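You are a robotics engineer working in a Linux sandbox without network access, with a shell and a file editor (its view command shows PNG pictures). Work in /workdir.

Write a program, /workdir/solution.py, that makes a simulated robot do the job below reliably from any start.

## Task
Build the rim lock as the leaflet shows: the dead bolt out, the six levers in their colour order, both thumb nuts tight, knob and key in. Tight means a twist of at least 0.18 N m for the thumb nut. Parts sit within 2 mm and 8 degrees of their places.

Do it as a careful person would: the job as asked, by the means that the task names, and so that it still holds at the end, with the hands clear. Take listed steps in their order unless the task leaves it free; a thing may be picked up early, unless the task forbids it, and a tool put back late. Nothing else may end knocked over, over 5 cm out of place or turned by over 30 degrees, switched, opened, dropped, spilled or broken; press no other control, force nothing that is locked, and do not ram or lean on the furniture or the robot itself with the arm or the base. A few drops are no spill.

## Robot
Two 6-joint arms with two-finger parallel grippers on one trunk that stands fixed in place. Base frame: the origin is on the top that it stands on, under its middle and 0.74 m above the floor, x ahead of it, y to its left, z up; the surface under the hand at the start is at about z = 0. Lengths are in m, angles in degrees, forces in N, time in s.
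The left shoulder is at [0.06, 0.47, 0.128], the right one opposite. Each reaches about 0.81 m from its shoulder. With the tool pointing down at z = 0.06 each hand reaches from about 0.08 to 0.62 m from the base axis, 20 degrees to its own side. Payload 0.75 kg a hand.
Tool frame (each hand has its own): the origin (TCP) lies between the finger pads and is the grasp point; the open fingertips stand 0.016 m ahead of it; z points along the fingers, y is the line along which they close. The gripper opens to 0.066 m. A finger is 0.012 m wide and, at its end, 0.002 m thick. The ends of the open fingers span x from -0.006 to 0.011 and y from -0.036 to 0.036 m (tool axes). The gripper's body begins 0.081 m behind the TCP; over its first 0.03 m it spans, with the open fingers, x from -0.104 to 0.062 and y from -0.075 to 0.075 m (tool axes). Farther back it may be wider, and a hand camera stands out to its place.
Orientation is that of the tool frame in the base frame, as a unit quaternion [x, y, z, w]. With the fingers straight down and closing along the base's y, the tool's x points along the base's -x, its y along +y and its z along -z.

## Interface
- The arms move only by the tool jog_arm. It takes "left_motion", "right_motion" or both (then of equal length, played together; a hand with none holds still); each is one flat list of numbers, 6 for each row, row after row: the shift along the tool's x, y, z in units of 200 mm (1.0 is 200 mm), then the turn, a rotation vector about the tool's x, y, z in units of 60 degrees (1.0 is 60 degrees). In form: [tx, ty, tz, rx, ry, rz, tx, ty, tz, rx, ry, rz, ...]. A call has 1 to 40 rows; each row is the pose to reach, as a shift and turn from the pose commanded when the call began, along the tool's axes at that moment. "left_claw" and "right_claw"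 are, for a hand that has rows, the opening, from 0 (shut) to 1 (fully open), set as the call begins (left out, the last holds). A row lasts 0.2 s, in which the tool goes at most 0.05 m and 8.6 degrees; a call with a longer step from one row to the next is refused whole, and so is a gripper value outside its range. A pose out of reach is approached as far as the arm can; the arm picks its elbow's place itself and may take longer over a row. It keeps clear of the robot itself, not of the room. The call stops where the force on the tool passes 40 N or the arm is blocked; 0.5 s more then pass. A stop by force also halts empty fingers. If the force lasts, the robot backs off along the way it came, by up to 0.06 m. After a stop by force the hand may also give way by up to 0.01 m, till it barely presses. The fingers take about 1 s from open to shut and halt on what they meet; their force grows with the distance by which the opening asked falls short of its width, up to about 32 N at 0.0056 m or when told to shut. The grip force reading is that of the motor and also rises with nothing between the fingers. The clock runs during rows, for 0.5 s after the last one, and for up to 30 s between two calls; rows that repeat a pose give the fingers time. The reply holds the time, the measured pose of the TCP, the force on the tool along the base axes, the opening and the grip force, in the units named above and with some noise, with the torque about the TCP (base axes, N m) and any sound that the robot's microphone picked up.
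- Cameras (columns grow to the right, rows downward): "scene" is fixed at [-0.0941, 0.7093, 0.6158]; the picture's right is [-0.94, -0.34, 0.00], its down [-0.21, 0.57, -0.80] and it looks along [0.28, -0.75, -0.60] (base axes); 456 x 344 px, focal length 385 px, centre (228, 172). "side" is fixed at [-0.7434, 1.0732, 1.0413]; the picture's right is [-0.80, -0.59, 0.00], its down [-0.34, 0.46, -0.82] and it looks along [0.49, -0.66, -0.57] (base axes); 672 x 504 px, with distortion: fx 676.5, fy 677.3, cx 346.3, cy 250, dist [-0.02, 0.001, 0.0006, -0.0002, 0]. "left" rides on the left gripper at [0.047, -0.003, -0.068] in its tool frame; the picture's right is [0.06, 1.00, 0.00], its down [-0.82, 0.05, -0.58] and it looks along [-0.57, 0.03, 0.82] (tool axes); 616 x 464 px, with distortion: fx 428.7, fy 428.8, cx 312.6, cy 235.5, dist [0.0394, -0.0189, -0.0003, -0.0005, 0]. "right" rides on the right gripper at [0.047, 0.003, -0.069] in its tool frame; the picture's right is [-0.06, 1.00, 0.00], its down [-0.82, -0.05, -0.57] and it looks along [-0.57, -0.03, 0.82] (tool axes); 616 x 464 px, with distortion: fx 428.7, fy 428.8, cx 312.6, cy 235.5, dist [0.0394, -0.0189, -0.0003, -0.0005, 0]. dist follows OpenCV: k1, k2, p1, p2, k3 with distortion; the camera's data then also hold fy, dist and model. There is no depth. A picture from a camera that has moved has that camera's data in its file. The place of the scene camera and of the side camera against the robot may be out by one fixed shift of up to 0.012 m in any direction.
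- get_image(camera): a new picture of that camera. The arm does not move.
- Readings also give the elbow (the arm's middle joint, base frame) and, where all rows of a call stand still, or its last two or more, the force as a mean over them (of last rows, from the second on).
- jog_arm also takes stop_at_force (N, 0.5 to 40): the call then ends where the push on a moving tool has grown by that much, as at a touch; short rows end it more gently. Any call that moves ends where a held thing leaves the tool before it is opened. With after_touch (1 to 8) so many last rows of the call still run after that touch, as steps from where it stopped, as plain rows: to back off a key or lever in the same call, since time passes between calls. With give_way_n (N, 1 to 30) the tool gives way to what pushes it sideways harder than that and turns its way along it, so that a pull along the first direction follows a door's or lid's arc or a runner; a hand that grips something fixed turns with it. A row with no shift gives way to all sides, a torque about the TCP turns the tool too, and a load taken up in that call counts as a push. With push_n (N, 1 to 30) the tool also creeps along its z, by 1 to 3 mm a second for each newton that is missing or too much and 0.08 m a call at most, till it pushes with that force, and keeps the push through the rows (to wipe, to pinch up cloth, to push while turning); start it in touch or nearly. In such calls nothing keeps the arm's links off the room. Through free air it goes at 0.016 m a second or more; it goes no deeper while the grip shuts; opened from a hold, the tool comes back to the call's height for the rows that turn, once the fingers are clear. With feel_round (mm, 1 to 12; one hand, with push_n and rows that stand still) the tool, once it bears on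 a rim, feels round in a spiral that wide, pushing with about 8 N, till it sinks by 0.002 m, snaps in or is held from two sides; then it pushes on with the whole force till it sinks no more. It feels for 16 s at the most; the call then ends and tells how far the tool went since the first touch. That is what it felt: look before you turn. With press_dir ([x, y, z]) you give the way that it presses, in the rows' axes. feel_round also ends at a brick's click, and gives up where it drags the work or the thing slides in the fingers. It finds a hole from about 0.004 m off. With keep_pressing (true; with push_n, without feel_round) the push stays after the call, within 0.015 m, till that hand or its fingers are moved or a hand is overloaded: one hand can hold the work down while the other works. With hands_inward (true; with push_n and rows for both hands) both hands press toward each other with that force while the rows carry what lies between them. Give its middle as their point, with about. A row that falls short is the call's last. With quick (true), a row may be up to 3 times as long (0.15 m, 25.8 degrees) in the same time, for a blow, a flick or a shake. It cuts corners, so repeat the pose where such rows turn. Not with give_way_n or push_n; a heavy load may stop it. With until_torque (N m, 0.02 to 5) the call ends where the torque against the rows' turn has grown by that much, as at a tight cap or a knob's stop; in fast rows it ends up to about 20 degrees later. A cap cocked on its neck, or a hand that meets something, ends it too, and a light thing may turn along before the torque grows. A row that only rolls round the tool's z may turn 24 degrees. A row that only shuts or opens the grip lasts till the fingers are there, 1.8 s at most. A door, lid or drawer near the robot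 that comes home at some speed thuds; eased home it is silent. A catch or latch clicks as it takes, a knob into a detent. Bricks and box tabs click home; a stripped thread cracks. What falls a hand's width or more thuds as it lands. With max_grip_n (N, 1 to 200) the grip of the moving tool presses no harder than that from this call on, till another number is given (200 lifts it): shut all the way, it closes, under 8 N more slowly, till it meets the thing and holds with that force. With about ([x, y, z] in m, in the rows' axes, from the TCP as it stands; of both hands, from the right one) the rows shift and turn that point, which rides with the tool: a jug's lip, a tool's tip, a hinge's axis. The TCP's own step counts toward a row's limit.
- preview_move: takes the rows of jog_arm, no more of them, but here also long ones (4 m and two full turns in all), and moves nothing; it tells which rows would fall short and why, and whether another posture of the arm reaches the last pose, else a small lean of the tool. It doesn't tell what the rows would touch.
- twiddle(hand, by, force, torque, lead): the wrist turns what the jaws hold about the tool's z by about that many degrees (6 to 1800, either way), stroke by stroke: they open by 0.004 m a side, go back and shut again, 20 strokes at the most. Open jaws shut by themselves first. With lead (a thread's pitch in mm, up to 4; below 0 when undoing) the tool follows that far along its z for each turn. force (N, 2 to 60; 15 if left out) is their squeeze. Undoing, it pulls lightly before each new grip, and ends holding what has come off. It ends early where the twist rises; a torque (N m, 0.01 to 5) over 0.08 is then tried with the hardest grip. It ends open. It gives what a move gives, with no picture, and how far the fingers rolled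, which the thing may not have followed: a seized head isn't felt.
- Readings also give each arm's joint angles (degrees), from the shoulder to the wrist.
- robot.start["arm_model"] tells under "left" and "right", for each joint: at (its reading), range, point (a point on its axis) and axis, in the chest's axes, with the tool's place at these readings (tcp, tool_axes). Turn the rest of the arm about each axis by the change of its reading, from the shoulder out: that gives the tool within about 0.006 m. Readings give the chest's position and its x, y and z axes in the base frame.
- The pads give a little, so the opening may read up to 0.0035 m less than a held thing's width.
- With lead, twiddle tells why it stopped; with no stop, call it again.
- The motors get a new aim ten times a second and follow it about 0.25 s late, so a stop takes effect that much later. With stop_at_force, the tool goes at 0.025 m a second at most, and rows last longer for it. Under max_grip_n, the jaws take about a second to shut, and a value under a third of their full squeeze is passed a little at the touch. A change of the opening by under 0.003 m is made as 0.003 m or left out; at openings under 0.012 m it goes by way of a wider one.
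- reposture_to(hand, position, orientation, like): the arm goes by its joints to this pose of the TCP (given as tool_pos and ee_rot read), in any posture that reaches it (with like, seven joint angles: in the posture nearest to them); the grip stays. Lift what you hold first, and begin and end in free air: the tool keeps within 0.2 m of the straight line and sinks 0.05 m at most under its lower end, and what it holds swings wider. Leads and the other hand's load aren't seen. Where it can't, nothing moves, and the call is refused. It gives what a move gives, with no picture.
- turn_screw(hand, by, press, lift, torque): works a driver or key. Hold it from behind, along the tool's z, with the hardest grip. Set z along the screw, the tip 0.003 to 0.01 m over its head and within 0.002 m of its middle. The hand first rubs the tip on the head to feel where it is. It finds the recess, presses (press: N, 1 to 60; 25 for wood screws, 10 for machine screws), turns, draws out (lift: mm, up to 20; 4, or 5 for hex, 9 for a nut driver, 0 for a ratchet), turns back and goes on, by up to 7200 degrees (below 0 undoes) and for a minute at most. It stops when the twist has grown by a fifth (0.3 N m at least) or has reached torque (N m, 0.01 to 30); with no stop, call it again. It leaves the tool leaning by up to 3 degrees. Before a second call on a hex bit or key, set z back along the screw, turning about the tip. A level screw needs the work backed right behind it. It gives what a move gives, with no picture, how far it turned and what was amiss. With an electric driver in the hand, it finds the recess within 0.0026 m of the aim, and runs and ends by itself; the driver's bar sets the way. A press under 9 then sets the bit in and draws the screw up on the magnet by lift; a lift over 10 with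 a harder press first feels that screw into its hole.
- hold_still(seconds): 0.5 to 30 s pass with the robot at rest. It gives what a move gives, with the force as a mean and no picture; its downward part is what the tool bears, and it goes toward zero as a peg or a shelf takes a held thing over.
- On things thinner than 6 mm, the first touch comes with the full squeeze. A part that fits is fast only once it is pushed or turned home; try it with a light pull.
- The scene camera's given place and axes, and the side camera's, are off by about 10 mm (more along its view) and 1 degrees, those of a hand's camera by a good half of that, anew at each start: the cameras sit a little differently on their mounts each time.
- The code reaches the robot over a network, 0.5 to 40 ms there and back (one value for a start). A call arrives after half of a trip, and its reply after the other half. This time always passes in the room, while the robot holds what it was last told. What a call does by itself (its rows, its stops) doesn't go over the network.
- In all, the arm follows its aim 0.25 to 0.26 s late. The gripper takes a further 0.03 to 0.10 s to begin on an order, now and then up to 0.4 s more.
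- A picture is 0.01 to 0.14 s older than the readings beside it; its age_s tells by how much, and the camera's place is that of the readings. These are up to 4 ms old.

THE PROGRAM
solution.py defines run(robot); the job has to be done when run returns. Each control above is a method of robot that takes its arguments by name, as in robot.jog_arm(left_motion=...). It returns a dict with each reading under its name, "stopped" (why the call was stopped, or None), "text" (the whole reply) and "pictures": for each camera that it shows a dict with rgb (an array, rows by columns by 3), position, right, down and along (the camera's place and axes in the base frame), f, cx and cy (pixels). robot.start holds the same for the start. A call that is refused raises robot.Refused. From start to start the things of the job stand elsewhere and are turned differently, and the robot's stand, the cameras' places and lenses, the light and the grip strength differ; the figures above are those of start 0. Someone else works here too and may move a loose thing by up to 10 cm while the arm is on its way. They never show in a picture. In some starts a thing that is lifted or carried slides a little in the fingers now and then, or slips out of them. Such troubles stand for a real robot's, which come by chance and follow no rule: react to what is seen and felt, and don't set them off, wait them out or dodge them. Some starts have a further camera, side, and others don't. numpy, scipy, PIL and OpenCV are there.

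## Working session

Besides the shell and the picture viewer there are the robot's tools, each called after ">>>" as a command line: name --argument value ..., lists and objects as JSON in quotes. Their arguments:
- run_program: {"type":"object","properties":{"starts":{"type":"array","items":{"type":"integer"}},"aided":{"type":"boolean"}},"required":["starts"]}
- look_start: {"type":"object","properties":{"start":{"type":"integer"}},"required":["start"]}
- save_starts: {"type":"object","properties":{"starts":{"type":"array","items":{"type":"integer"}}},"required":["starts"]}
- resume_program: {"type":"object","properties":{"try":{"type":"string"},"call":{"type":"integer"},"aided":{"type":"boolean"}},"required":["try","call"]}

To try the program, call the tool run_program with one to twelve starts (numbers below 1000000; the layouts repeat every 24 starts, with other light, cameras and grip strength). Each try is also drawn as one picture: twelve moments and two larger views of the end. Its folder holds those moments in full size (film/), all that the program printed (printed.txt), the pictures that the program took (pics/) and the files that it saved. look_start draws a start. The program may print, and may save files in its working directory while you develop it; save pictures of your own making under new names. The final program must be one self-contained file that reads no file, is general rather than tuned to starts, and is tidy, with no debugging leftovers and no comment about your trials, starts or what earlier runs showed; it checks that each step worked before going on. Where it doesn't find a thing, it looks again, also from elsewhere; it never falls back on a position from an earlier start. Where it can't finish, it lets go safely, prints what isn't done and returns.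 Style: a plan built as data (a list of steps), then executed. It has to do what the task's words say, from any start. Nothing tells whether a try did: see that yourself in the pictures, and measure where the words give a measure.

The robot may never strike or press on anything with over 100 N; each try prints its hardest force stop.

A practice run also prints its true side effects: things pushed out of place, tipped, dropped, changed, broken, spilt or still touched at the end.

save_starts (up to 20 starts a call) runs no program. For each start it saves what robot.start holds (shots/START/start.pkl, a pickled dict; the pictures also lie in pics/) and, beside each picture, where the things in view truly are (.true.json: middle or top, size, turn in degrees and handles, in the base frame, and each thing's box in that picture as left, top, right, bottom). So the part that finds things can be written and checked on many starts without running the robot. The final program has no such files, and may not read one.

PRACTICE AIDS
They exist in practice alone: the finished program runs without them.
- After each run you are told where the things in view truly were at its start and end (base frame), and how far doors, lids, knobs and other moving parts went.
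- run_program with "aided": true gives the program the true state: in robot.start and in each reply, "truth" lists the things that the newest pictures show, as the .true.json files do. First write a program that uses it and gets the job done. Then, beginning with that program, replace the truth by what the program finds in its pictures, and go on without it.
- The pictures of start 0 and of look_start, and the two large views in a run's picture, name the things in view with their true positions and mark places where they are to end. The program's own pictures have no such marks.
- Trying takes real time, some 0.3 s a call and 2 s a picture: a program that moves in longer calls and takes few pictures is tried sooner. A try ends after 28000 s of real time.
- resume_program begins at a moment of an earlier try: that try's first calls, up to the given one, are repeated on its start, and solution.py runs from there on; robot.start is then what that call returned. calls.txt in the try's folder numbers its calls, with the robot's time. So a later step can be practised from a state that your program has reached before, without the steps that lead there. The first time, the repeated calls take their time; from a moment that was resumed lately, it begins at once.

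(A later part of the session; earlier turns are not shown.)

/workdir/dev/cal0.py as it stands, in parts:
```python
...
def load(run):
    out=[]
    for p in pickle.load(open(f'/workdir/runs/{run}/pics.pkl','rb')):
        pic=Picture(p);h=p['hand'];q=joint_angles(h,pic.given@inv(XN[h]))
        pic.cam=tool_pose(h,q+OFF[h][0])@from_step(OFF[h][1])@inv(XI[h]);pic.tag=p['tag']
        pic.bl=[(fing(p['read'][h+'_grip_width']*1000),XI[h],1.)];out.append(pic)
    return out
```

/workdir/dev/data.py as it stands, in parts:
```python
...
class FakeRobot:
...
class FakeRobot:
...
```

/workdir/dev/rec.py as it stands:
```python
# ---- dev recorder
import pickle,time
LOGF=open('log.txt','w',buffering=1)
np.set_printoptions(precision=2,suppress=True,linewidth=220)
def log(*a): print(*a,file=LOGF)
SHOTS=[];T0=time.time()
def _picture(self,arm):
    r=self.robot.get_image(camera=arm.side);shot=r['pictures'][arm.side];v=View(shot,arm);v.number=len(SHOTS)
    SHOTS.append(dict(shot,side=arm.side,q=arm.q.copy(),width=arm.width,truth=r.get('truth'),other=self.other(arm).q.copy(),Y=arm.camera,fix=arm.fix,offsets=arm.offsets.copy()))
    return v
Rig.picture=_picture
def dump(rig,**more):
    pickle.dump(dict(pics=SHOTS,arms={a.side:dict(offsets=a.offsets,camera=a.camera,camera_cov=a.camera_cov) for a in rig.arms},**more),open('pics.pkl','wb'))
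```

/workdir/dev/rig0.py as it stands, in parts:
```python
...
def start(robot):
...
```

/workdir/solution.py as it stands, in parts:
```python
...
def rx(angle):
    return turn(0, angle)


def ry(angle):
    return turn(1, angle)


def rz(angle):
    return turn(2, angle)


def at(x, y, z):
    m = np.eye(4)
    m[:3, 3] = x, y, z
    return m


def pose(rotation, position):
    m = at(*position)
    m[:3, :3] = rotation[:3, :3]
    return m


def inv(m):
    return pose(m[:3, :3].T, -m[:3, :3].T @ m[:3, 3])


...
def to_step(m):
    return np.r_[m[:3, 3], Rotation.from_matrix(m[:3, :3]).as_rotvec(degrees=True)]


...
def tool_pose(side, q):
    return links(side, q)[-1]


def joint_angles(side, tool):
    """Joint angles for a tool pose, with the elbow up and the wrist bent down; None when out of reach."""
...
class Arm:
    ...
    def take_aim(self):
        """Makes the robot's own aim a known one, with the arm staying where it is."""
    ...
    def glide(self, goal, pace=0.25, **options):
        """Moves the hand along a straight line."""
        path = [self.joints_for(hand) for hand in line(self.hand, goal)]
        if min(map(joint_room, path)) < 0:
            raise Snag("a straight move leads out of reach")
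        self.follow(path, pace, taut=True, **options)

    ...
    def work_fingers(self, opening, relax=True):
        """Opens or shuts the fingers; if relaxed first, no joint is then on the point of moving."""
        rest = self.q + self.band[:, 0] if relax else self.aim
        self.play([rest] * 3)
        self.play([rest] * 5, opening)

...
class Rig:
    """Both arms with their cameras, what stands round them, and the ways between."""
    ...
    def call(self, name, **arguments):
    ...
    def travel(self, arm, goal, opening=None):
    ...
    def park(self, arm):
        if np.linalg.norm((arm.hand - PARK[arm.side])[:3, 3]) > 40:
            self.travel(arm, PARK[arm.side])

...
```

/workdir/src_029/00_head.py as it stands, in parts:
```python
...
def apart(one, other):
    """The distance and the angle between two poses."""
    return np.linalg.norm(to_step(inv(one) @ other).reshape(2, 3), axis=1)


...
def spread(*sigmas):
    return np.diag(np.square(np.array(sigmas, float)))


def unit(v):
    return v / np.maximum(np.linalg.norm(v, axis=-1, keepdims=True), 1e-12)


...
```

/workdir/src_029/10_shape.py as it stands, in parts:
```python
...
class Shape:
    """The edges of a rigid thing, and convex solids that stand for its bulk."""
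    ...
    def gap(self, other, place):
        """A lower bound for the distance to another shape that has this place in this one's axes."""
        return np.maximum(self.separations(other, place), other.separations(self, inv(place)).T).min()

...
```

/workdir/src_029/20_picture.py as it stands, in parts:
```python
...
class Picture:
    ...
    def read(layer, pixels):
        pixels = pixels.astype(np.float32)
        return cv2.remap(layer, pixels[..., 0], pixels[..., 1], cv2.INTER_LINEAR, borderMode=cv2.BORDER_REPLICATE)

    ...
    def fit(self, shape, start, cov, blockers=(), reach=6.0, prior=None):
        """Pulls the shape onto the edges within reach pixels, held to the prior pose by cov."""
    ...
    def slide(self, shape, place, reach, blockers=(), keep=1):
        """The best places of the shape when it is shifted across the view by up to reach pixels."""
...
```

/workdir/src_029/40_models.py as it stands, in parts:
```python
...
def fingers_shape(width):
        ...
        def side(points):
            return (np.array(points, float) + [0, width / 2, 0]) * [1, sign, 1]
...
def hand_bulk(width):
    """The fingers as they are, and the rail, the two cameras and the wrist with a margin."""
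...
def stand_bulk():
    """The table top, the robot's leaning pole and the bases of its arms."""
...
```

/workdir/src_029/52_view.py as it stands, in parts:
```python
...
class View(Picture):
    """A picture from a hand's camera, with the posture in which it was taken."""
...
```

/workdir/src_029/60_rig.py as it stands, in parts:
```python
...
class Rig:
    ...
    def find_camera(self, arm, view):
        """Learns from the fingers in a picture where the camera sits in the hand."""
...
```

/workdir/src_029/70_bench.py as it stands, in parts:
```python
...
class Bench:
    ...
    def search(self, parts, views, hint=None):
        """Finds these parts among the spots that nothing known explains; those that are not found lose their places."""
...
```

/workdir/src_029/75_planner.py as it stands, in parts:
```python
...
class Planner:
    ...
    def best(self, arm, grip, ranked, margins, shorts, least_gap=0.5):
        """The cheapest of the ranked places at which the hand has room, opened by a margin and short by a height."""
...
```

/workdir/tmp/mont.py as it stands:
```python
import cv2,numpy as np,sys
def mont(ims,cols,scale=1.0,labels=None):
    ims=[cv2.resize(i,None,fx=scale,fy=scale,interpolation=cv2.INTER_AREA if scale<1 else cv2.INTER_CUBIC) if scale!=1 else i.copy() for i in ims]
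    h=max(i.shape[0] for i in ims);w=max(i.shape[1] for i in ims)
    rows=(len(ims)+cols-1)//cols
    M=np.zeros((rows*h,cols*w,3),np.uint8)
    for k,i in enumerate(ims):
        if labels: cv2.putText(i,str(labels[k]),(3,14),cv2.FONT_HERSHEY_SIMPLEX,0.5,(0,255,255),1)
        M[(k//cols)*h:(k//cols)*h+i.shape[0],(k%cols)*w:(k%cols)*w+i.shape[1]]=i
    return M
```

View /workdir/runs/030_start66/film.png

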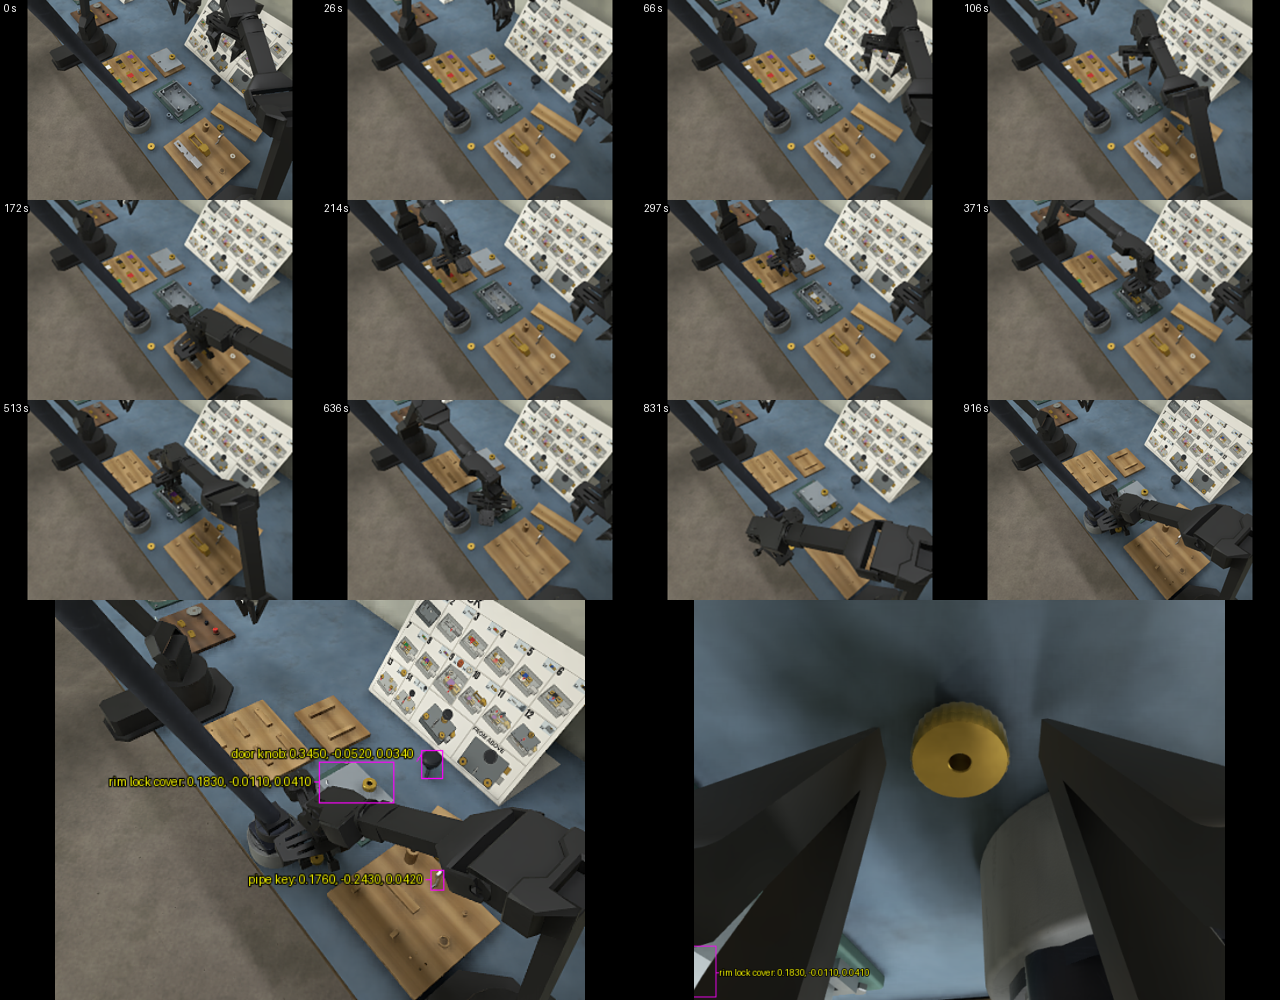

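```bash
cd /workdir && grep -l preview_move dev/* tmp/*.py 2>/dev/null; ls -t dev | head -50; ls shots; grep -h -m3 -A3 preview runs/*/texts.txt | head -20
```

```text
dev/x_prev.py
dev/x_prev2.py
x_key.py
nut.py
bias.py
ins.py
x_run.py
ed.py
sm.py
x_prev2.py
data.py
tx.py
pv.py
x_nut.py
x_prev.py
x_survey.py
rec.py
x_parts.py
rig0.py
x_ctl.py
x_ctl3.py
x_ctl2.py
lib.py
cal0.py
x_fric.py
x_calib.py
explore.py
kin.py
base0.py
0
1
10
11
12
13
14
15
16
17
18
19
2
20
21
22
23
3
4
5
6
7
8
9
```

>>> save_starts --starts '[63,1000,1001,1002,1003,1004,1005,1006,1007,1008,1009,1010,1011,1012,1013,1014,1015,1016,1017,1018]'

```text
shots/63: start.pkl, pics/000_scene.true.json, pics/000_right.true.json, pics/000_left.true.json, pics/000_side.true.json
shots/1000: start.pkl, pics/000_scene.true.json, pics/000_right.true.json, pics/000_left.true.json, pics/000_side.true.json
shots/1001: start.pkl, pics/000_scene.true.json, pics/000_right.true.json, pics/000_left.true.json, pics/000_side.true.json
shots/1002: start.pkl, pics/000_scene.true.json, pics/000_right.true.json, pics/000_left.true.json, pics/000_side.true.json
shots/1003: start.pkl, pics/000_scene.true.json, pics/000_right.true.json, pics/000_left.true.json, pics/000_side.true.json
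shots/1004: start.pkl, pics/000_scene.true.json, pics/000_right.true.json, pics/000_left.true.json, pics/000_side.true.json
shots/1005: start.pkl, pics/000_scene.true.json, pics/000_right.true.json, pics/000_left.true.json, pics/000_side.true.json
shots/1006: start.pkl, pics/000_scene.true.json, pics/000_right.true.json, pics/000_left.true.json, pics/000_side.true.json
shots/1007: start.pkl, pics/000_scene.true.json, pics/000_right.true.json, pics/000_left.true.json, pics/000_side.true.json
shots/1008: start.pkl, pics/000_scene.true.json, pics/000_right.true.json, pics/000_left.true.json, pics/000_side.true.json
shots/1009: start.pkl, pics/000_scene.true.json, pics/000_right.true.json, pics/000_left.true.json, pics/000_side.true.json
shots/1010: start.pkl, pics/000_scene.true.json, pics/000_right.true.json, pics/000_left.true.json, pics/000_side.true.json
shots/1011: start.pkl, pics/000_scene.true.json, pics/000_right.true.json, pics/000_left.true.json, pics/000_side.true.json
shots/1012: start.pkl, pics/000_scene.true.json, pics/000_right.true.json, pics/000_left.true.json, pics/000_side.true.json
shots/1013: start.pkl, pics/000_scene.true.json, pics/000_right.true.json, pics/000_left.true.json, pics/000_side.true.json
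shots/1014: start.pkl, pics/000_scene.true.json, pics/000_right.true.json, pics/000_left.true.json, pics/000_side.true.json
shots/1015: start.pkl, pics/000_scene.true.json, pics/000_right.true.json, pics/000_left.true.json, pics/000_side.true.json
shots/1016: start.pkl, pics/000_scene.true.json, pics/000_right.true.json, pics/000_left.true.json, pics/000_side.true.json
shots/1017: start.pkl, pics/000_scene.true.json, pics/000_right.true.json, pics/000_left.true.json, pics/000_side.true.json
shots/1018: start.pkl, pics/000_scene.true.json, pics/000_right.true.json, pics/000_left.true.json, pics/000_side.true.json
```

```bash
cd /workdir && cat dev/x_prev2.py; ls runs | tr '\n' ' '; ls -d runs/*/prev*.pkl; cat dev/lib.py | head -20
```

```text
def run(robot):
    rig=Rig(robot);rng=np.random.default_rng(int(abs(robot.start['right_tool_pos'][1])*1e5));out=[]
    for arm in rig.arms: arm.take_aim()
    for arm in rig.arms: rig.park(arm)
    for opening in (66,24):
      for arm in rig.arms: arm.work_fingers(opening)
      for n in range(260):
        arm=rig.arms[n%2];sg=1-2*(n%2);back=inv(tool_pose(arm.side,arm.aim))
        for _ in range(100):
            c=np.array(SHOULDER[arm.side][:2],float);az=rng.uniform(-115,0)*sg
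            th=np.radians(az);d=np.array([np.cos(th),np.sin(th)])
            R=rz(az+rng.normal()*20)@ry(rng.uniform(0,70))@rz(rng.choice([0,180,0,180,rng.uniform(0,360)])+rng.normal()*12)@rx(180);z=rng.uniform(3,25)
            P=[at(*(c+d*r),z)@R@at(0,0,-16.4) for r in(260,180,140,110,70)]
            qs=[joint_angles(arm.side,p) for p in P]
            if min(map(joint_room,qs[:4]))>3: break
        way=[tool_pose(arm.side,q) for q in np.linspace(arm.aim,qs[0],6)[1:]]+P[1:]
        rows=[to_step(back@p)/np.repeat([200,60],3) for p in way]
        try: r=robot.preview_move(**{arm.side+'_motion':np.ravel(rows).tolist()});t=r['text']
        except robot.Refused as e: t='REFUSED '+str(e)
        out.append((arm.side,opening,P,t))
    pickle.dump(out,open('prev.pkl','wb'));log(time.time()-T0)
003_start0 004_start0 005_start0 006_start0 007_start0 007_start1 008_start0 009_start0 010_start0 010_start101 010_start202 010_start303 011_start0 011_start12 011_start13 011_start20 011_start8 012_start1 013_start1 013_start12 013_start13 013_start16 013_start17 013_start19 013_start20 013_start22 013_start23 013_start4 013_start6 013_start9 014_start0 015_start0 016_start0 017_start0 018_start0 019_start0 020_start0 021_start0 022_start0 022_start1 022_start13 022_start16 022_start4 022_start6 023_start16 023_start4 024_start16 024_start3 025_start1 025_start13 025_start16 025_start22 025_start6 025_start8 026_start12 026_start17 026_start19 026_start20 026_start22 026_start3 027_start26 027_start29 027_start31 027_start33 027_start41 027_start46 028_start26 028_start31 028_start41 028_start46 029_start16 029_start26 029_start29 029_start31 029_start41 029_start46 030_start48 030_start58 030_start59 030_start62 030_start63 030_start66 runs/018_start0/prev.pkl
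runs/024_start16/prev.pkl
runs/024_start3/prev.pkl
import glob,pickle,json,sys,os
for _f in sorted(glob.glob('/workdir/src/[0-9]*.py')):
    exec(compile(open(_f).read(),_f,'exec'))
sys.path.insert(0,'/workdir/tmp')
from mont import mont
np.set_printoptions(precision=2,suppress=True,linewidth=220)
def overlay(pic,items,scale=2,crop=None,gain=None,blockers=()):
    im=pic.rgb[:,:,::-1]
    if gain is None: gain=min(3,235/np.percentile(im,98))
    im=np.clip(im*gain,0,255).astype(np.uint8)
    im=cv2.resize(im,None,fx=scale,fy=scale,interpolation=cv2.INTER_CUBIC)
    allp=[]
    for k,(sh,M) in enumerate(items):
        i,a=pic.visible(sh,M,blockers)
        if not len(i): continue
        _,px,_=pic.outline(sh,M,i,a); allp.append(px)
        for u in px: cv2.circle(im,tuple(np.round(((u+.5)*scale-.5)*16).astype(int)),12,[(0,0,255),(0,255,0),(255,0,255),(255,255,0)][k%4],-1,cv2.LINE_AA,4)
    if crop=='auto' and allp:
        a=np.vstack(allp); crop=(max(0,a[:,0].min()-15),max(0,a[:,1].min()-15),a[:,0].max()+15,a[:,1].max()+15)
    if crop is not None and crop!='auto':
```

>>> save_starts --starts '[1019,1020,1021,1022,1023,1024,1025,1026,1027,1028,1029,1030,1031,1032,1033,1034,1035,1036,1037,1038]'

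```text
shots/1019: start.pkl, pics/000_scene.true.json, pics/000_right.true.json, pics/000_left.true.json, pics/000_side.true.json
shots/1020: start.pkl, pics/000_scene.true.json, pics/000_right.true.json, pics/000_left.true.json, pics/000_side.true.json
shots/1021: start.pkl, pics/000_scene.true.json, pics/000_right.true.json, pics/000_left.true.json, pics/000_side.true.json
shots/1022: start.pkl, pics/000_scene.true.json, pics/000_right.true.json, pics/000_left.true.json, pics/000_side.true.json
shots/1023: start.pkl, pics/000_scene.true.json, pics/000_right.true.json, pics/000_left.true.json, pics/000_side.true.json
shots/1024: start.pkl, pics/000_scene.true.json, pics/000_right.true.json, pics/000_left.true.json, pics/000_side.true.json
shots/1025: start.pkl, pics/000_scene.true.json, pics/000_right.true.json, pics/000_left.true.json, pics/000_side.true.json
shots/1026: start.pkl, pics/000_scene.true.json, pics/000_right.true.json, pics/000_left.true.json, pics/000_side.true.json
shots/1027: start.pkl, pics/000_scene.true.json, pics/000_right.true.json, pics/000_left.true.json, pics/000_side.true.json
shots/1028: start.pkl, pics/000_scene.true.json, pics/000_right.true.json, pics/000_left.true.json, pics/000_side.true.json
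shots/1029: start.pkl, pics/000_scene.true.json, pics/000_right.true.json, pics/000_left.true.json, pics/000_side.true.json
shots/1030: start.pkl, pics/000_scene.true.json, pics/000_right.true.json, pics/000_left.true.json, pics/000_side.true.json
shots/1031: start.pkl, pics/000_scene.true.json, pics/000_right.true.json, pics/000_left.true.json, pics/000_side.true.json
shots/1032: start.pkl, pics/000_scene.true.json, pics/000_right.true.json, pics/000_left.true.json, pics/000_side.true.json
shots/1033: start.pkl, pics/000_scene.true.json, pics/000_right.true.json, pics/000_left.true.json, pics/000_side.true.json
shots/1034: start.pkl, pics/000_scene.true.json, pics/000_right.true.json, pics/000_left.true.json, pics/000_side.true.json
shots/1035: start.pkl, pics/000_scene.true.json, pics/000_right.true.json, pics/000_left.true.json, pics/000_side.true.json
shots/1036: start.pkl, pics/000_scene.true.json, pics/000_right.true.json, pics/000_left.true.json, pics/000_side.true.json
shots/1037: start.pkl, pics/000_scene.true.json, pics/000_right.true.json, pics/000_left.true.json, pics/000_side.true.json
shots/1038: start.pkl, pics/000_scene.true.json, pics/000_right.true.json, pics/000_left.true.json, pics/000_side.true.json
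```

```bash
cd /workdir && python3 - <<'E'
import pickle
o=pickle.load(open('runs/024_start3/prev.pkl','rb'))
for x in o[:4]: print(x[0],x[1],x[3][:700],'\n')
E
grep -l prev.pkl tmp/*.py; cat runs/024_start3/log.txt; python3 - <<'E'
import pickle,numpy as np
D=pickle.load(open('/workdir/runs/030_start66/pics.pkl','rb'));print(D['pics'][89]['q'])
E
grep -A22 '^537 ' runs/030_start66/texts.txt | cut -c1-250
```

```text
left 66 left hand would fall short: row 8, 9 (row 8: the arm would meet the robot's body; short by 0.021 m and 0.0 degrees; no clear posture reaches the last pose from here) 

right 66 right hand would fall short: row 5, 6, 7, 8, 9 (row 5: the arm would meet the robot's body; short by 0.08 m and 25.0 degrees; no clear posture reaches the last pose from here; it does with the tool turned by [-26.0, -14.0, 2.0] degrees about the base axes) 

left 66 left hand would fall short: row 9 (row 9: the arm would meet the robot's body; short by 0.036 m and 0.0 degrees; no clear posture reaches the last pose from here) 

right 66 right hand would fall short: row 7, 8, 9 (row 7: the arm would meet the robot's body; short by 0.011 m and 0.0 degrees; no clear posture reaches the last pose from here) 

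tmp/dome.py
tmp/p1.py
71.22131371498108
[ 94.56355419   8.52547406 114.54263734  -0.58518428  45.21265345
  18.43255553]
537 jog_arm time_s: 900.9
left_tool_pos: [0.1902, 0.3455, 0.2367]
left_ee_rot: [-0.003, 1.0, -0.015, -0.009]
left_contact_force: [0.3, 0.2, 0.2]
left_wrist_torque: [-0.02, 0.04, -0.01]
left_grip_width: 0.0334
left_gripper_force: 0.1
left_joint angles: [41.6, -34.4, 0.0, 119.2, 2.0, 94.7, 42.0]
left_elbow: [-0.0299, 0.5499, 0.4092]
right_tool_pos: [0.0302, -0.0722, 0.0308]
right_ee_rot: [-0.615, 0.783, 0.079, 0.057]
right_contact_force: [0.2, 0.6, 1.3]
right_wrist_torque: [-0.06, -0.04, 0.05]
right_grip_width: 0.0389
right_gripper_force: 0.1
right_joint angles: [94.5, 12.2, 0.0, 115.1, -0.6, 41.7, 18.5]
right_elbow: [0.0501, -0.3491, 0.4091]
right hand out of reach, approached as far as the arm can: row 2 (row 2: the arm would meet the robot's body; short by 0.005 m and 0.0 degrees)
right joints allow a turn about the tool's z of: [0.0, -10.0]
chest position: [0.0001, 0.0001, 0.1279]
chest axes: [[1.0, 0.0, 0.0], [0.0, 1.0, 0.0], [0.0, 0.0, 1.0]]
539 reposture_to time_s: 901.7
left_tool_pos: [0.1888, 0.3471, 0.2396]
```

```bash
cd /workdir && cat > dev/x_prev3.py <<'E'
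def run(robot):
    rig=Rig(robot);rng=np.random.default_rng(int(abs(robot.start['right_tool_pos'][1])*1e5));out=[]
    for arm in rig.arms: arm.take_aim()
    for arm in rig.arms: rig.park(arm)
    stand=rig.things[0].shape
    for opening in (66,36,14):
      for arm in rig.arms: arm.work_fingers(opening)
      for n in range(400):
        arm=rig.arms[n%2];sg=1-2*(n%2);back=inv(tool_pose(arm.side,arm.aim))
        for _ in range(100):
            az=rng.uniform(-50,165)*sg
            th=np.radians(az);d=np.array([np.cos(th),np.sin(th)])
            R=rz(az+rng.normal()*50)@ry(abs(rng.normal())*22)@rz(rng.uniform(0,360))@rx(180);z=rng.choice([rng.uniform(3,25),rng.uniform(3,60),rng.uniform(3,200)])
            P=[at(*(d*r),z)@R@at(0,0,-16.4) for r in(250,190,160,135,110,90,70,50,30,10)]
            qs=[joint_angles(arm.side,p) for p in P]
            if min(map(joint_room,qs[:8]))>3: break
        way=[tool_pose(arm.side,q) for q in np.linspace(arm.aim,qs[0],6)[1:]]+P[1:]
        rows=[to_step(back@p)/np.repeat([200,60],3) for p in way]
        try: r=robot.preview_move(**{arm.side+'_motion':np.ravel(rows).tolist()});t=r['text']
        except robot.Refused as e: t='REFUSED '+str(e)
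        out.append((arm.side,opening,P,t))
    pickle.dump(out,open('prev.pkl','wb'));log(time.time()-T0)
    arm=rig.arms[1];H=pose(Rotation.from_quat([-0.615, 0.783, 0.079, 0.057]).as_matrix(),(30.2,-72.2,30.8))
    for k,away in enumerate([(0,0,0),(0,0,3),(0,0,8),(0,0,20),(0,-3,0),(0,-8,8)]):
        try:
            rig.travel(arm,H@at(0,0,-30),39);arm.glide(H@at(0,0,6));log('no stop')
        except Snag as e: log(k,e)
        T=tool_pose('right',arm.q);log(to_step(T))
        for a in (away,(0,-10,25),(0,-40,25)):
            try:
                r=rig.call('reposture_to',hand='right',position=((T[:3,3]+a)/1000).tolist(),orientation=Rotation.from_matrix(T[:3,:3]).as_quat().tolist());log(a,'ok',r['stopped'],r['right_tool_pos']);arm.aim=joint_angles('right',at(*a)@T);break
            except Snag as e: log(a,e)
        else:
            r=rig.call('jog_arm',right_motion=[0,0,-.05,0,0,0,0,0,-.1,0,0,0]);log('jog',r['text']);arm.take_aim()
E
cat src/*.py dev/rec.py dev/x_prev3.py > solution.py; cat tmp/dome.py | head -40
```

```text
exec(open('/workdir/dev/lib.py').read())
import re,collections
S=[]
for f in ['runs/024_start16/prev.pkl','runs/024_start3/prev.pkl','runs/018_start0/prev.pkl']:
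  why=collections.Counter()
  for s,op,P,t in pickle.load(open(f,'rb')):
    if op is True: continue
    m=re.search(r'\(row (\d+): (.*?); short by ([\d.]+) m and ([\d.]+)',t);why[m[2][:30] if m else t[:40]]+=1
    if m and 'body' in m[2] and int(m[1])>=7 and float(m[4])<1.5:
        k=int(m[1])-5;d=unit((P[0]-P[1])[:3,3]);H=at(*(d*float(m[3])*1000))@P[k]
        S.append((s,op or 66,H,f[5:16],float(m[3])*1000,np.linalg.norm((P[k]-P[k-1])[:3,3])))
  print(why)
pickle.dump(S,open('tmp/bound2.pkl','wb'))
R=[]
for s,op,H,f,sh,seg in S:
    tip=apply(H,(0,0,16.4))-(*SHOULDER[s][:2],0);d=unit(tip[:2])
    R.append((op,180-lean(H),-np.degrees(np.arcsin(H[:2,2]@d)),abs(H[:2,1]@d),tip[2],np.hypot(*tip[:2]),base_room(s,joint_angles(s,H)),f[-2:]=='16',sh,seg))
R=np.array(R,float)
for op in (66,24):
  for t0 in range(0,70,10):
    r=R[(R[:,0]==op)&(R[:,2]>=t0)&(R[:,2]<t0+10)&(R[:,3]<.3)&(R[:,4]<26)]
    if len(r): print(op,t0,len(r),'d',np.percentile(r[:,5],[0,25,50,75,100]).round(),'room',np.percentile(r[:,6],[0,25,50,75,100]).round())
print(np.unique(R[:,8].round(),return_counts=True))
```

>>> run_program --starts '[0,10]' --aided true

```text
start 0: the program ran to its end; ended at 109 s after 1241 calls; force stops 0; side effects: none; picture: runs/033_start0/film.png
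truly, at the start (base frame, m): dead bolt middle [0.041, -0.192, 0.031], turned -94.0 degrees; red-marked lever middle [0.099, 0.195, 0.021], turned -79.0 degrees; white-marked lever middle [0.024, 0.28, 0.021], turned -79.0 degrees; blue-marked lever middle [0.156, 0.206, 0.021], turned -79.0 degrees; black-marked lever middle [0.081, 0.291, 0.021], turned -79.0 degrees; green-marked lever middle [0.042, 0.184, 0.021], turned -79.0 degrees; purple-marked lever middle [0.137, 0.302, 0.021], turned -79.0 degrees; key bush middle [0.262, -0.268, 0.017], turned 88.0 degrees; latch bolt middle [0.097, -0.197, 0.029], turned -94.0 degrees; knob follower middle [0.132, -0.358, 0.012], turned 155.0 degrees; latch spring middle [0.035, -0.298, 0.016], turned 176.0 degrees; rim lock cover middle [0.276, 0.269, 0.03], turned -86.0 degrees; door knob middle [0.263, -0.068, 0.034], turned -87.0 degrees; pipe key middle [0.157, -0.23, 0.042], turned -94.0 degrees; thumb nut middle [0.239, -0.138, 0.007], turned 15.0 degrees; thumb nut middle [0.194, -0.426, 0.007], turned -40.0 degrees
truly, at the end (base frame, m): dead bolt middle [0.041, -0.192, 0.031], turned -94.0 degrees; red-marked lever middle [0.099, 0.195, 0.021], turned -79.0 degrees; white-marked lever middle [0.024, 0.28, 0.021], turned -79.0 degrees; blue-marked lever middle [0.156, 0.206, 0.021], turned -79.0 degrees; black-marked lever middle [0.081, 0.291, 0.021], turned -79.0 degrees; green-marked lever middle [0.042, 0.184, 0.021], turned -79.0 degrees; purple-marked lever middle [0.137, 0.302, 0.021], turned -79.0 degrees; key bush middle [0.262, -0.268, 0.017], turned 88.0 degrees; latch bolt middle [0.097, -0.197, 0.029], turned -94.0 degrees; knob follower middle [0.132, -0.358, 0.012], turned 155.0 degrees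; latch spring middle [0.035, -0.298, 0.016], turned 176.0 degrees; rim lock cover middle [0.276, 0.269, 0.03], turned -86.0 degrees; door knob middle [0.263, -0.068, 0.034], turned -87.0 degrees; pipe key middle [0.157, -0.23, 0.042], turned -94.0 degrees; thumb nut middle [0.239, -0.138, 0.007], turned 15.0 degrees; thumb nut middle [0.194, -0.426, 0.007], turned -40.0 degrees

start 10: the program ran to its end; ended at 97 s after 1240 calls; force stops 0; side effects: none; picture: runs/033_start10/film.png
truly, at the start (base frame, m): dead bolt middle [0.057, -0.205, 0.031], turned -90.0 degrees; red-marked lever middle [0.1, 0.199, 0.021], turned -84.0 degrees; white-marked lever middle [0.032, 0.29, 0.021], turned -84.0 degrees; blue-marked lever middle [0.158, 0.205, 0.021], turned -84.0 degrees; black-marked lever middle [0.09, 0.296, 0.021], turned -84.0 degrees; green-marked lever middle [0.043, 0.192, 0.021], turned -84.0 degrees; purple-marked lever middle [0.147, 0.302, 0.021], turned -84.0 degrees; packing washer middle [0.175, -0.302, 0.022], turned -90.0 degrees; key bush middle [0.369, -0.147, 0.005], turned -64.0 degrees; latch bolt middle [0.113, -0.205, 0.029], turned -90.0 degrees; knob follower middle [-0.008, -0.187, 0.012], turned -9.0 degrees; latch spring middle [0.058, -0.311, 0.016], turned -180.0 degrees; rim lock cover middle [0.277, 0.249, 0.03], turned -97.0 degrees; door knob middle [0.225, -0.139, 0.034], turned 115.0 degrees; pipe key middle [0.175, -0.235, 0.042], turned -90.0 degrees; thumb nut middle [0.347, -0.365, 0.007], turned 35.0 degrees
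truly, at the end (base frame, m): dead bolt middle [0.057, -0.205, 0.031], turned -90.0 degrees; red-marked lever middle [0.1, 0.199, 0.021], turned -84.0 degrees; white-marked lever middle [0.032, 0.29, 0.021], turned -84.0 degrees; blue-marked lever middle [0.158, 0.205, 0.021], turned -84.0 degrees; black-marked lever middle [0.09, 0.296, 0.021], turned -84.0 degrees; green-marked lever middle [0.043, 0.192, 0.021], turned -84.0 degrees; purple-marked lever middle [0.147, 0.302, 0.021], turned -84.0 degrees; packing washer middle [0.175, -0.302, 0.022], turned -90.0 degrees; key bush middle [0.369, -0.147, 0.005], turned -64.0 degrees; latch bolt middle [0.113, -0.205, 0.029], turned -90.0 degrees; knob follower middle [-0.008, -0.187, 0.012], turned -9.0 degrees; latch spring middle [0.058, -0.311, 0.016], turned -180.0 degrees; rim lock cover middle [0.277, 0.249, 0.03], turned -97.0 degrees; door knob middle [0.225, -0.139, 0.034], turned 115.0 degrees; pipe key middle [0.175, -0.235, 0.042], turned -90.0 degrees; thumb nut middle [0.347, -0.365, 0.007], turned 35.0 degrees
```

```bash
cd /workdir; cat runs/033_start*/log.txt | cut -c1-200; cat > tmp/pole.py <<'E'
exec(open('/workdir/dev/lib.py').read())
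import re
S=[];F=[]
for f in glob.glob('runs/033_*/prev.pkl'):
  why=collections.Counter()
  for s,op,P,t in pickle.load(open(f,'rb')):
    m=re.search(r'\(row (\d+): (.*?); short by ([\d.]+) m and ([\d.]+)',t);why[m[2][:40] if m else t[:40]]+=1
    if m and 'body' in m[2] and int(m[1])>=7 and float(m[4])<1.5:
        k=int(m[1])-5;d=unit((P[0]-P[1])[:3,3]);H=at(*(d*float(m[3])*1000))@P[k]
        S.append((s,op,H,d,float(m[3])*1000,np.linalg.norm((P[k]-P[k-1])[:3,3])))
  print(why)
pickle.dump(S,open('tmp/bound3.pkl','wb'))
st=stand_bulk();st.corners=st.corners[1:]
G=np.array([st.gap(hand_bulk(op),H) for s,op,H,*_ in S]);op=np.array([x[1] for x in S])
for o in (66,36,14): print(o,(op==o).sum(),np.percentile(G[op==o],[0,5,25,50,75,95,99,100]))
print(collections.Counter((round(x[5]),round(x[4])) for x in S))
E
python3 tmp/pole.py
```

```text
240.01293420791626
0 the arm could not follow its way
[  31.49  -73.12   31.16 -107.04  136.09   12.73]
(0, 0, 0) ok None [0.0314, -0.074, 0.0295]
1 the arm could not follow its way
[  30.68  -73.6    28.34 -107.61  135.77   12.63]
(0, 0, 3) ok None [0.0305, -0.0755, 0.028]
2 the arm could not follow its way
[  29.98  -74.1    27.59 -107.33  136.32   12.66]
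(0, 0, 8) ok None [0.0301, -0.0783, 0.0267]
3 the arm could not follow its way
[  31.74  -73.52   29.52 -106.93  135.97   12.58]
(0, 0, 20) ok None [0.0319, -0.0816, 0.0344]
4 reposture_to was refused: it found no way there; nothing moved
[  29.84  -73.13   27.61 -107.27  136.25   13.01]
(0, -3, 0) ok None [0.0301, -0.0769, 0.0243]
5 the arm could not follow its way
[  30.54  -73.09   27.78 -107.3   135.82   13.11]
(0, -8, 8) ok None [0.0313, -0.083, 0.026]
230.70855951309204
0 reposture_to was refused: it found no way there; nothing moved
[  31.25  -72.22   29.41 -106.49  136.22   13.82]
(0, 0, 0) ok None [0.0312, -0.0732, 0.027]
no stop
[  31.94  -73.04   26.14 -106.93  136.24   12.77]
(0, 0, 3) ok None [0.0321, -0.0747, 0.0261]
2 reposture_to was refused: it found no way there; nothing moved
[  31.1   -72.69   27.53 -106.68  136.6    13.32]
(0, 0, 8) ok None [0.0314, -0.0776, 0.0262]
3 reposture_to was refused: it found no way there; nothing moved
[  30.53  -73.27   25.42 -106.71  136.47   13.79]
(0, 0, 20) ok None [0.0309, -0.0814, 0.0311]
4 the arm could not follow its way
[  30.84  -74.8    25.93 -106.88  136.45   12.85]
(0, -3, 0) ok None [0.031, -0.0792, 0.0226]
5 the arm could not follow its way
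[  30.34  -75.12   26.85 -107.    136.35   13.14]
(0, -8, 8) ok None [0.0308, -0.0853, 0.0248]
Counter({"the arm would meet the robot's body": 940, 'joint 6 at its end (1 is at the shoulder': 234, 'every row is in reach': 25, 'joint 5, 6 at its end (1 is at the shoul': 1})
Counter({"the arm would meet the robot's body": 903, 'joint 6 at its end (1 is at the shoulder': 267, 'every row is in reach': 26, 'joint 2 at its end (1 is at the shoulder': 1, 'joint 2, 5 at its end (1 is at the shoul': 1, 'joint 4 at its end (1 is at the shoulder': 1, 'the arm is stretched': 1})
66 532 [-22.58 -17.65 -12.89  -5.74  -0.03   4.63   6.13   8.04]
36 526 [-20.28 -17.   -12.27  -5.9   -0.16   4.03   6.07   9.07]
14 528 [-22.73 -17.49 -11.28  -6.07  -0.5    4.09   6.99   8.59]
Counter({(20, 5): 103, (20, 16): 93, (20, 20): 92, (20, 12): 89, (20, 17): 82, (20, 13): 79, (20, 18): 78, (20, 21): 74, (20, 19): 73, (20, 11): 72, (20, 4): 71, (20, 8): 71, (20, 6): 70, (20, 14): 70, (20, 9): 67, (20, 22): 65, (20, 10): 64, (20, 15): 61, (20, 7): 48, (20, 23): 32, (20, 24): 15, (25, 3): 13, (25, 5): 10, (25, 6): 9, (25, 8): 6, (25, 13): 6, (25, 7): 5, (25, 16): 5, (25, 12): 5, (25, 17): 5, (25, 18): 4, (25, 15): 4, (25, 11): 4, (25, 10): 4, (25, 4): 4, (25, 26): 4, (25, 22): 3, (25, 9): 3, (25, 21): 3, (25, 23): 3, (25, 14): 3, (25, 19): 3, (25, 28): 2, (25, 29): 2, (25, 24): 2, (25, 25): 2, (25, 27): 1, (30, 27): 1, (30, 9): 1})
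```

```bash
cd /workdir && cat > tmp/pole2.py <<'E'
exec(open('/workdir/dev/lib.py').read())
S=pickle.load(open('tmp/bound3.pkl','rb'))
H=np.array([x[2] for x in S]);Dd=np.array([x[3] for x in S])
def seg(P,a,b):
    t=np.clip((P-a)@(b-a)/((b-a)@(b-a)),0,1);return np.linalg.norm(P-a-t[...,None]*(b-a),axis=-1)
def parts(p):
    hs=np.array([(p[0],y*p[1],p[2],p[3]) for y in(-1,0,1)]+[(p[4],y*p[5],p[6],p[7]) for y in(-1,0,1)]+[(0,0,z,p[8]) for z in np.linspace(p[9],-200,5)]+[(p[10],0,p[11],p[12])])
    W=np.einsum('nij,kj->nki',H[:,:3,:3],hs[:,:3])+H[:,None,:3,3]
    d=np.stack([seg(W,np.array([p[13],0,p[14]]),np.array([p[15],0,700]))-p[16],np.linalg.norm(W-[p[17],0,p[18]],axis=-1)-p[19],np.linalg.norm(W-[p[20],0,p[21]],axis=-1)-p[22]],-1)-hs[None,:,3,None]
    return d.reshape(len(H),-1)
rng=np.random.default_rng(0);best=None
p0=np.array([0,36,-69,30,2,26,2,20,40,-130,47,-75,25, 0,90,-190,35, 0,20,50, 0,70,45.])
for k in range(25):
    r=least_squares(lambda p:np.r_[parts(p).min(1),(p-p0)*.01],p0+rng.normal(size=len(p0))*8*(k>0),loss='soft_l1',f_scale=1.5,max_nfev=60)
    if best is None or r.cost<best.cost: best=r;print(k,r.cost,r.x.round(1),np.percentile(r.fun[:len(H)],[0,1,5,25,50,75,95,99,100]))
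d=parts(best.x);print(collections.Counter(zip(*[x.tolist() for x in np.divmod(d.argmin(1),3)])))
E
python3 tmp/pole2.py
```

```text
0 18046.38468924569 [   0.4   38.9  -74.9   33.5    2.3   20.2    1.9    4.5   59.3  -86.5   32.1  -86.3   28.9    4.5   80.  -224.6   24.7    1.1   28.9   54.6   -2.2   35.2   61.9] [-39.85 -19.54 -12.11  -4.51  -0.1    6.72  34.13  43.5   51.12]
1 17998.891668119224 [   0.8   37.4  -75.6   35.5    2.3   19.7    3.     4.6   60.2  -86.3   37.   -72.2   19.3    3.3   83.  -224.5   24.1    0.4   34.7   59.6   -9.    41.1   58.2] [-40.21 -19.86 -12.2   -4.66  -0.04   6.76  32.99  42.83  50.83]
2 15188.743422608095 [   -3.6    33.6   -69.1    23.8     0.4    16.2    -1.8   308.5   347.7   -85.6    43.8   -76.4    25.9    -2.     76.6  -228.5  -259.8   -40.3 -2124.8  1844.9     1.8    37.4  -243. ] [-48.18 -21.86 -13.31  -4.46  -0.06   5.47  22.92  38.85  49.29]
7 8450.536551731542 [ -96.7  -10.1 -113.3   25.6    1.9   26.8  -13.6   31.9   68.5 -111.3   49.9  -95.5   25.8   -2.1   98.7 -207.1   11.4    1.6  -95.7  119.8   -2.5   46.5   35.9] [-32.56 -15.82 -11.67  -2.93   0.02   2.88  10.57  16.83  19.7 ]
8 8450.269432884923 [ -96.7  -10.1 -113.3   24.9    1.9   26.7  -13.8   31.4   68.  -114.2   49.8  -95.5   25.2   -2.2   98.6 -206.9   12.1    1.5  -97.2  121.9   -2.5   46.7   36.6] [-32.74 -15.78 -11.62  -2.89   0.04   2.84  10.61  16.78  20.03]
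Counter({(5, 2): 320, (3, 2): 315, (0, 0): 132, (2, 0): 130, (5, 1): 125, (3, 1): 116, (3, 0): 88, (5, 0): 87, (6, 0): 59, (11, 0): 53, (4, 2): 49, (4, 1): 42, (10, 0): 31, (1, 0): 18, (4, 0): 12, (7, 0): 3, (9, 0): 3, (8, 0): 3})
```

```bash
cd /workdir && sed -n '/def gap/,/^$/p' src/10_shape.py; cat > tmp/pole3.py <<'E'
exec(open('/workdir/dev/lib.py').read())
S=pickle.load(open('tmp/bound3.pkl','rb'))
st=stand_bulk()
def one(c):
    s=Shape();s.corners=list(c);return s
B=[one([c]) for c in st.corners[1:4]]
R=collections.defaultdict(list)
HB={}
for s,op,H,*_ in S:
    if op not in HB:
        c=hand_bulk(op).corners;HB[op]=dict(finger=one(c[0:6]+c[7:13]),carr=one([c[6],c[13]]),rail=one([c[14]]),cam=one([c[15]]),wrist=one([c[16]]),cam2=one([c[17]]))
    g={(n,j):b.gap(h,H) for n,h in HB[op].items() for j,b in enumerate(B)}
    k=min(g,key=g.get);R[k].append(g[k])
for k,v in sorted(R.items()): print(k,len(v),np.percentile(v,[0,5,25,50,75,95,100]))
E
python3 tmp/pole3.py
```

```text
    def gap(self, other, place):
        """A lower bound for the distance to another shape that has this place in this one's axes."""
        return np.maximum(self.separations(other, place), other.separations(self, inv(place)).T).min()

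('cam', 1) 33 [-17.11 -16.   -11.82  -8.24  -3.05   0.03   1.84]
('cam', 2) 134 [-21.27 -17.7  -15.42 -11.29  -6.52  -1.67   4.08]
('cam2', 1) 1 [-10.51 -10.51 -10.51 -10.51 -10.51 -10.51 -10.51]
('cam2', 2) 400 [-22.73 -19.12 -16.62 -14.18 -11.57  -3.58   1.83]
('carr', 0) 10 [-8.11 -7.95 -7.6  -5.55 -3.41 -0.4   1.91]
('carr', 1) 266 [-12.35  -7.85  -3.95  -1.74   0.59   2.81   7.96]
('carr', 2) 79 [-14.95 -13.43 -10.32  -7.2   -4.63  -0.44   1.58]
('finger', 0) 274 [-13.56  -2.01   1.98   3.12   4.26   6.24   9.07]
('finger', 1) 59 [-6.84 -4.98 -3.19 -1.8   1.62  4.07  8.04]
('finger', 2) 22 [-2.5  -1.92 -0.76 -0.47  0.08  0.77  2.83]
('rail', 1) 28 [-16.22 -11.21  -7.81  -5.45  -2.29   0.35   2.22]
('rail', 2) 277 [-19.25 -13.64  -9.93  -7.64  -5.81  -2.85   2.78]
('wrist', 2) 3 [-22.58 -22.05 -19.95 -17.33 -14.14 -11.6  -10.96]
```

```bash
cd /workdir && cat > tmp/c2.py <<'E'
exec(open('/workdir/dev/data.py').read())
import time
for d in sorted(glob.glob('shots/*'),key=lambda d:int(d[6:]))[int(sys.argv[1])::2]:
    r=FakeRobot();r.start=pickle.load(open(d+'/start.pkl','rb'));rig=Rig(r)
    for arm in rig.arms:
        view=View(r.start['pictures'][arm.side],arm);shape=fingers_shape(view.width);G=inv(tool_pose(arm.side,view.q))@view.given
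        rig.find_camera(arm,view);old=to_step(inv(G)@arm.camera);t=time.time()
        starts=[place for depth in range(-24,25,4) for _,place in view.slide(shape,at(0,0,depth)@inv(G),120,keep=2)]
        fits=sorted([view.fit(shape,s,spread(3,3,3,.5,.5,.5),reach=8) for s in starts],key=lambda f:-f.score)
        b=fits[0];o=[f for f in fits if apart(f.place,b.place)[0]>2.5][0];new=to_step(inv(G)@inv(b.place))
        print(d,arm.side[0],new[:3],round(b.score,2),b.count,'second',round(o.score,2),o.count,'DIFF' if np.linalg.norm(new-old)>1 else '',round(time.time()-t,1),flush=True)
E
(OMP_NUM_THREADS=1 python3 tmp/c2.py 0 > tmp/c2a.txt & OMP_NUM_THREADS=1 python3 tmp/c2.py 1 > tmp/c2b.txt; wait); cat tmp/c2a.txt tmp/c2b.txt | tr -d '[]' | sort -k6 -n | head -14; grep DIFF tmp/c2?.txt; cat tmp/c2?.txt | tr -d '[]' | awk '{x+=$3*$3;y+=$4*$4;z+=$5*$5;n++; if($9>m)m=$9} END{print sqrt(x/n),sqrt(y/n),sqrt(z/n),n,m}'
```

```text
shots/1004 r -0.81 -1.17 -9.84 0.71 294 second 0.42 302  5.6
shots/1034 r  2.89 -3.93 -4.35 0.73 289 second 0.39 297  6.4
shots/17 r -2.24 -6.26 -5.53 0.73 290 second 0.43 296  6.1
shots/4 l -5.17 -1.34 -2.12 0.73 286 second 0.44 295  6.7
shots/1008 r -8.68 -1.43 -5.34 0.74 282 second 0.44 291  6.1
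shots/18 l  2.27 -7.41 13.53 0.74 239 second 0.34 185  6.7
shots/6 l -3.73 -0.13  7.59 0.74 268 second 0.41 281  6.9
shots/9 l  1.07 -0.17 -5.98 0.74 293 second 0.41 301  7.5
shots/1020 r -4.36 -3.98 -2.76 0.75 285 second 0.39 297  5.9
shots/1032 r -3.84 -1.61  0.61 0.75 280 second 0.38 293  6.3
shots/1009 l -6.88 -0.01  1.34 0.76 274 second 0.39 262  6.1
shots/1016 l  -0.79  -2.72 -13.11 0.76 299 second 0.43 306  6.2
shots/1021 r -4.24 -3.23 -5.96 0.76 290 second 0.46 300  6.5
shots/1024 r  0.55 -4.48  4.16 0.76 275 second 0.37 290  6.0
tmp/c2a.txt:shots/63 r [ 0.99  0.77 22.37] 0.8 173 second 0.29 233 DIFF 6.1
3.78342 3.46898 6.98579 128 0.51
```

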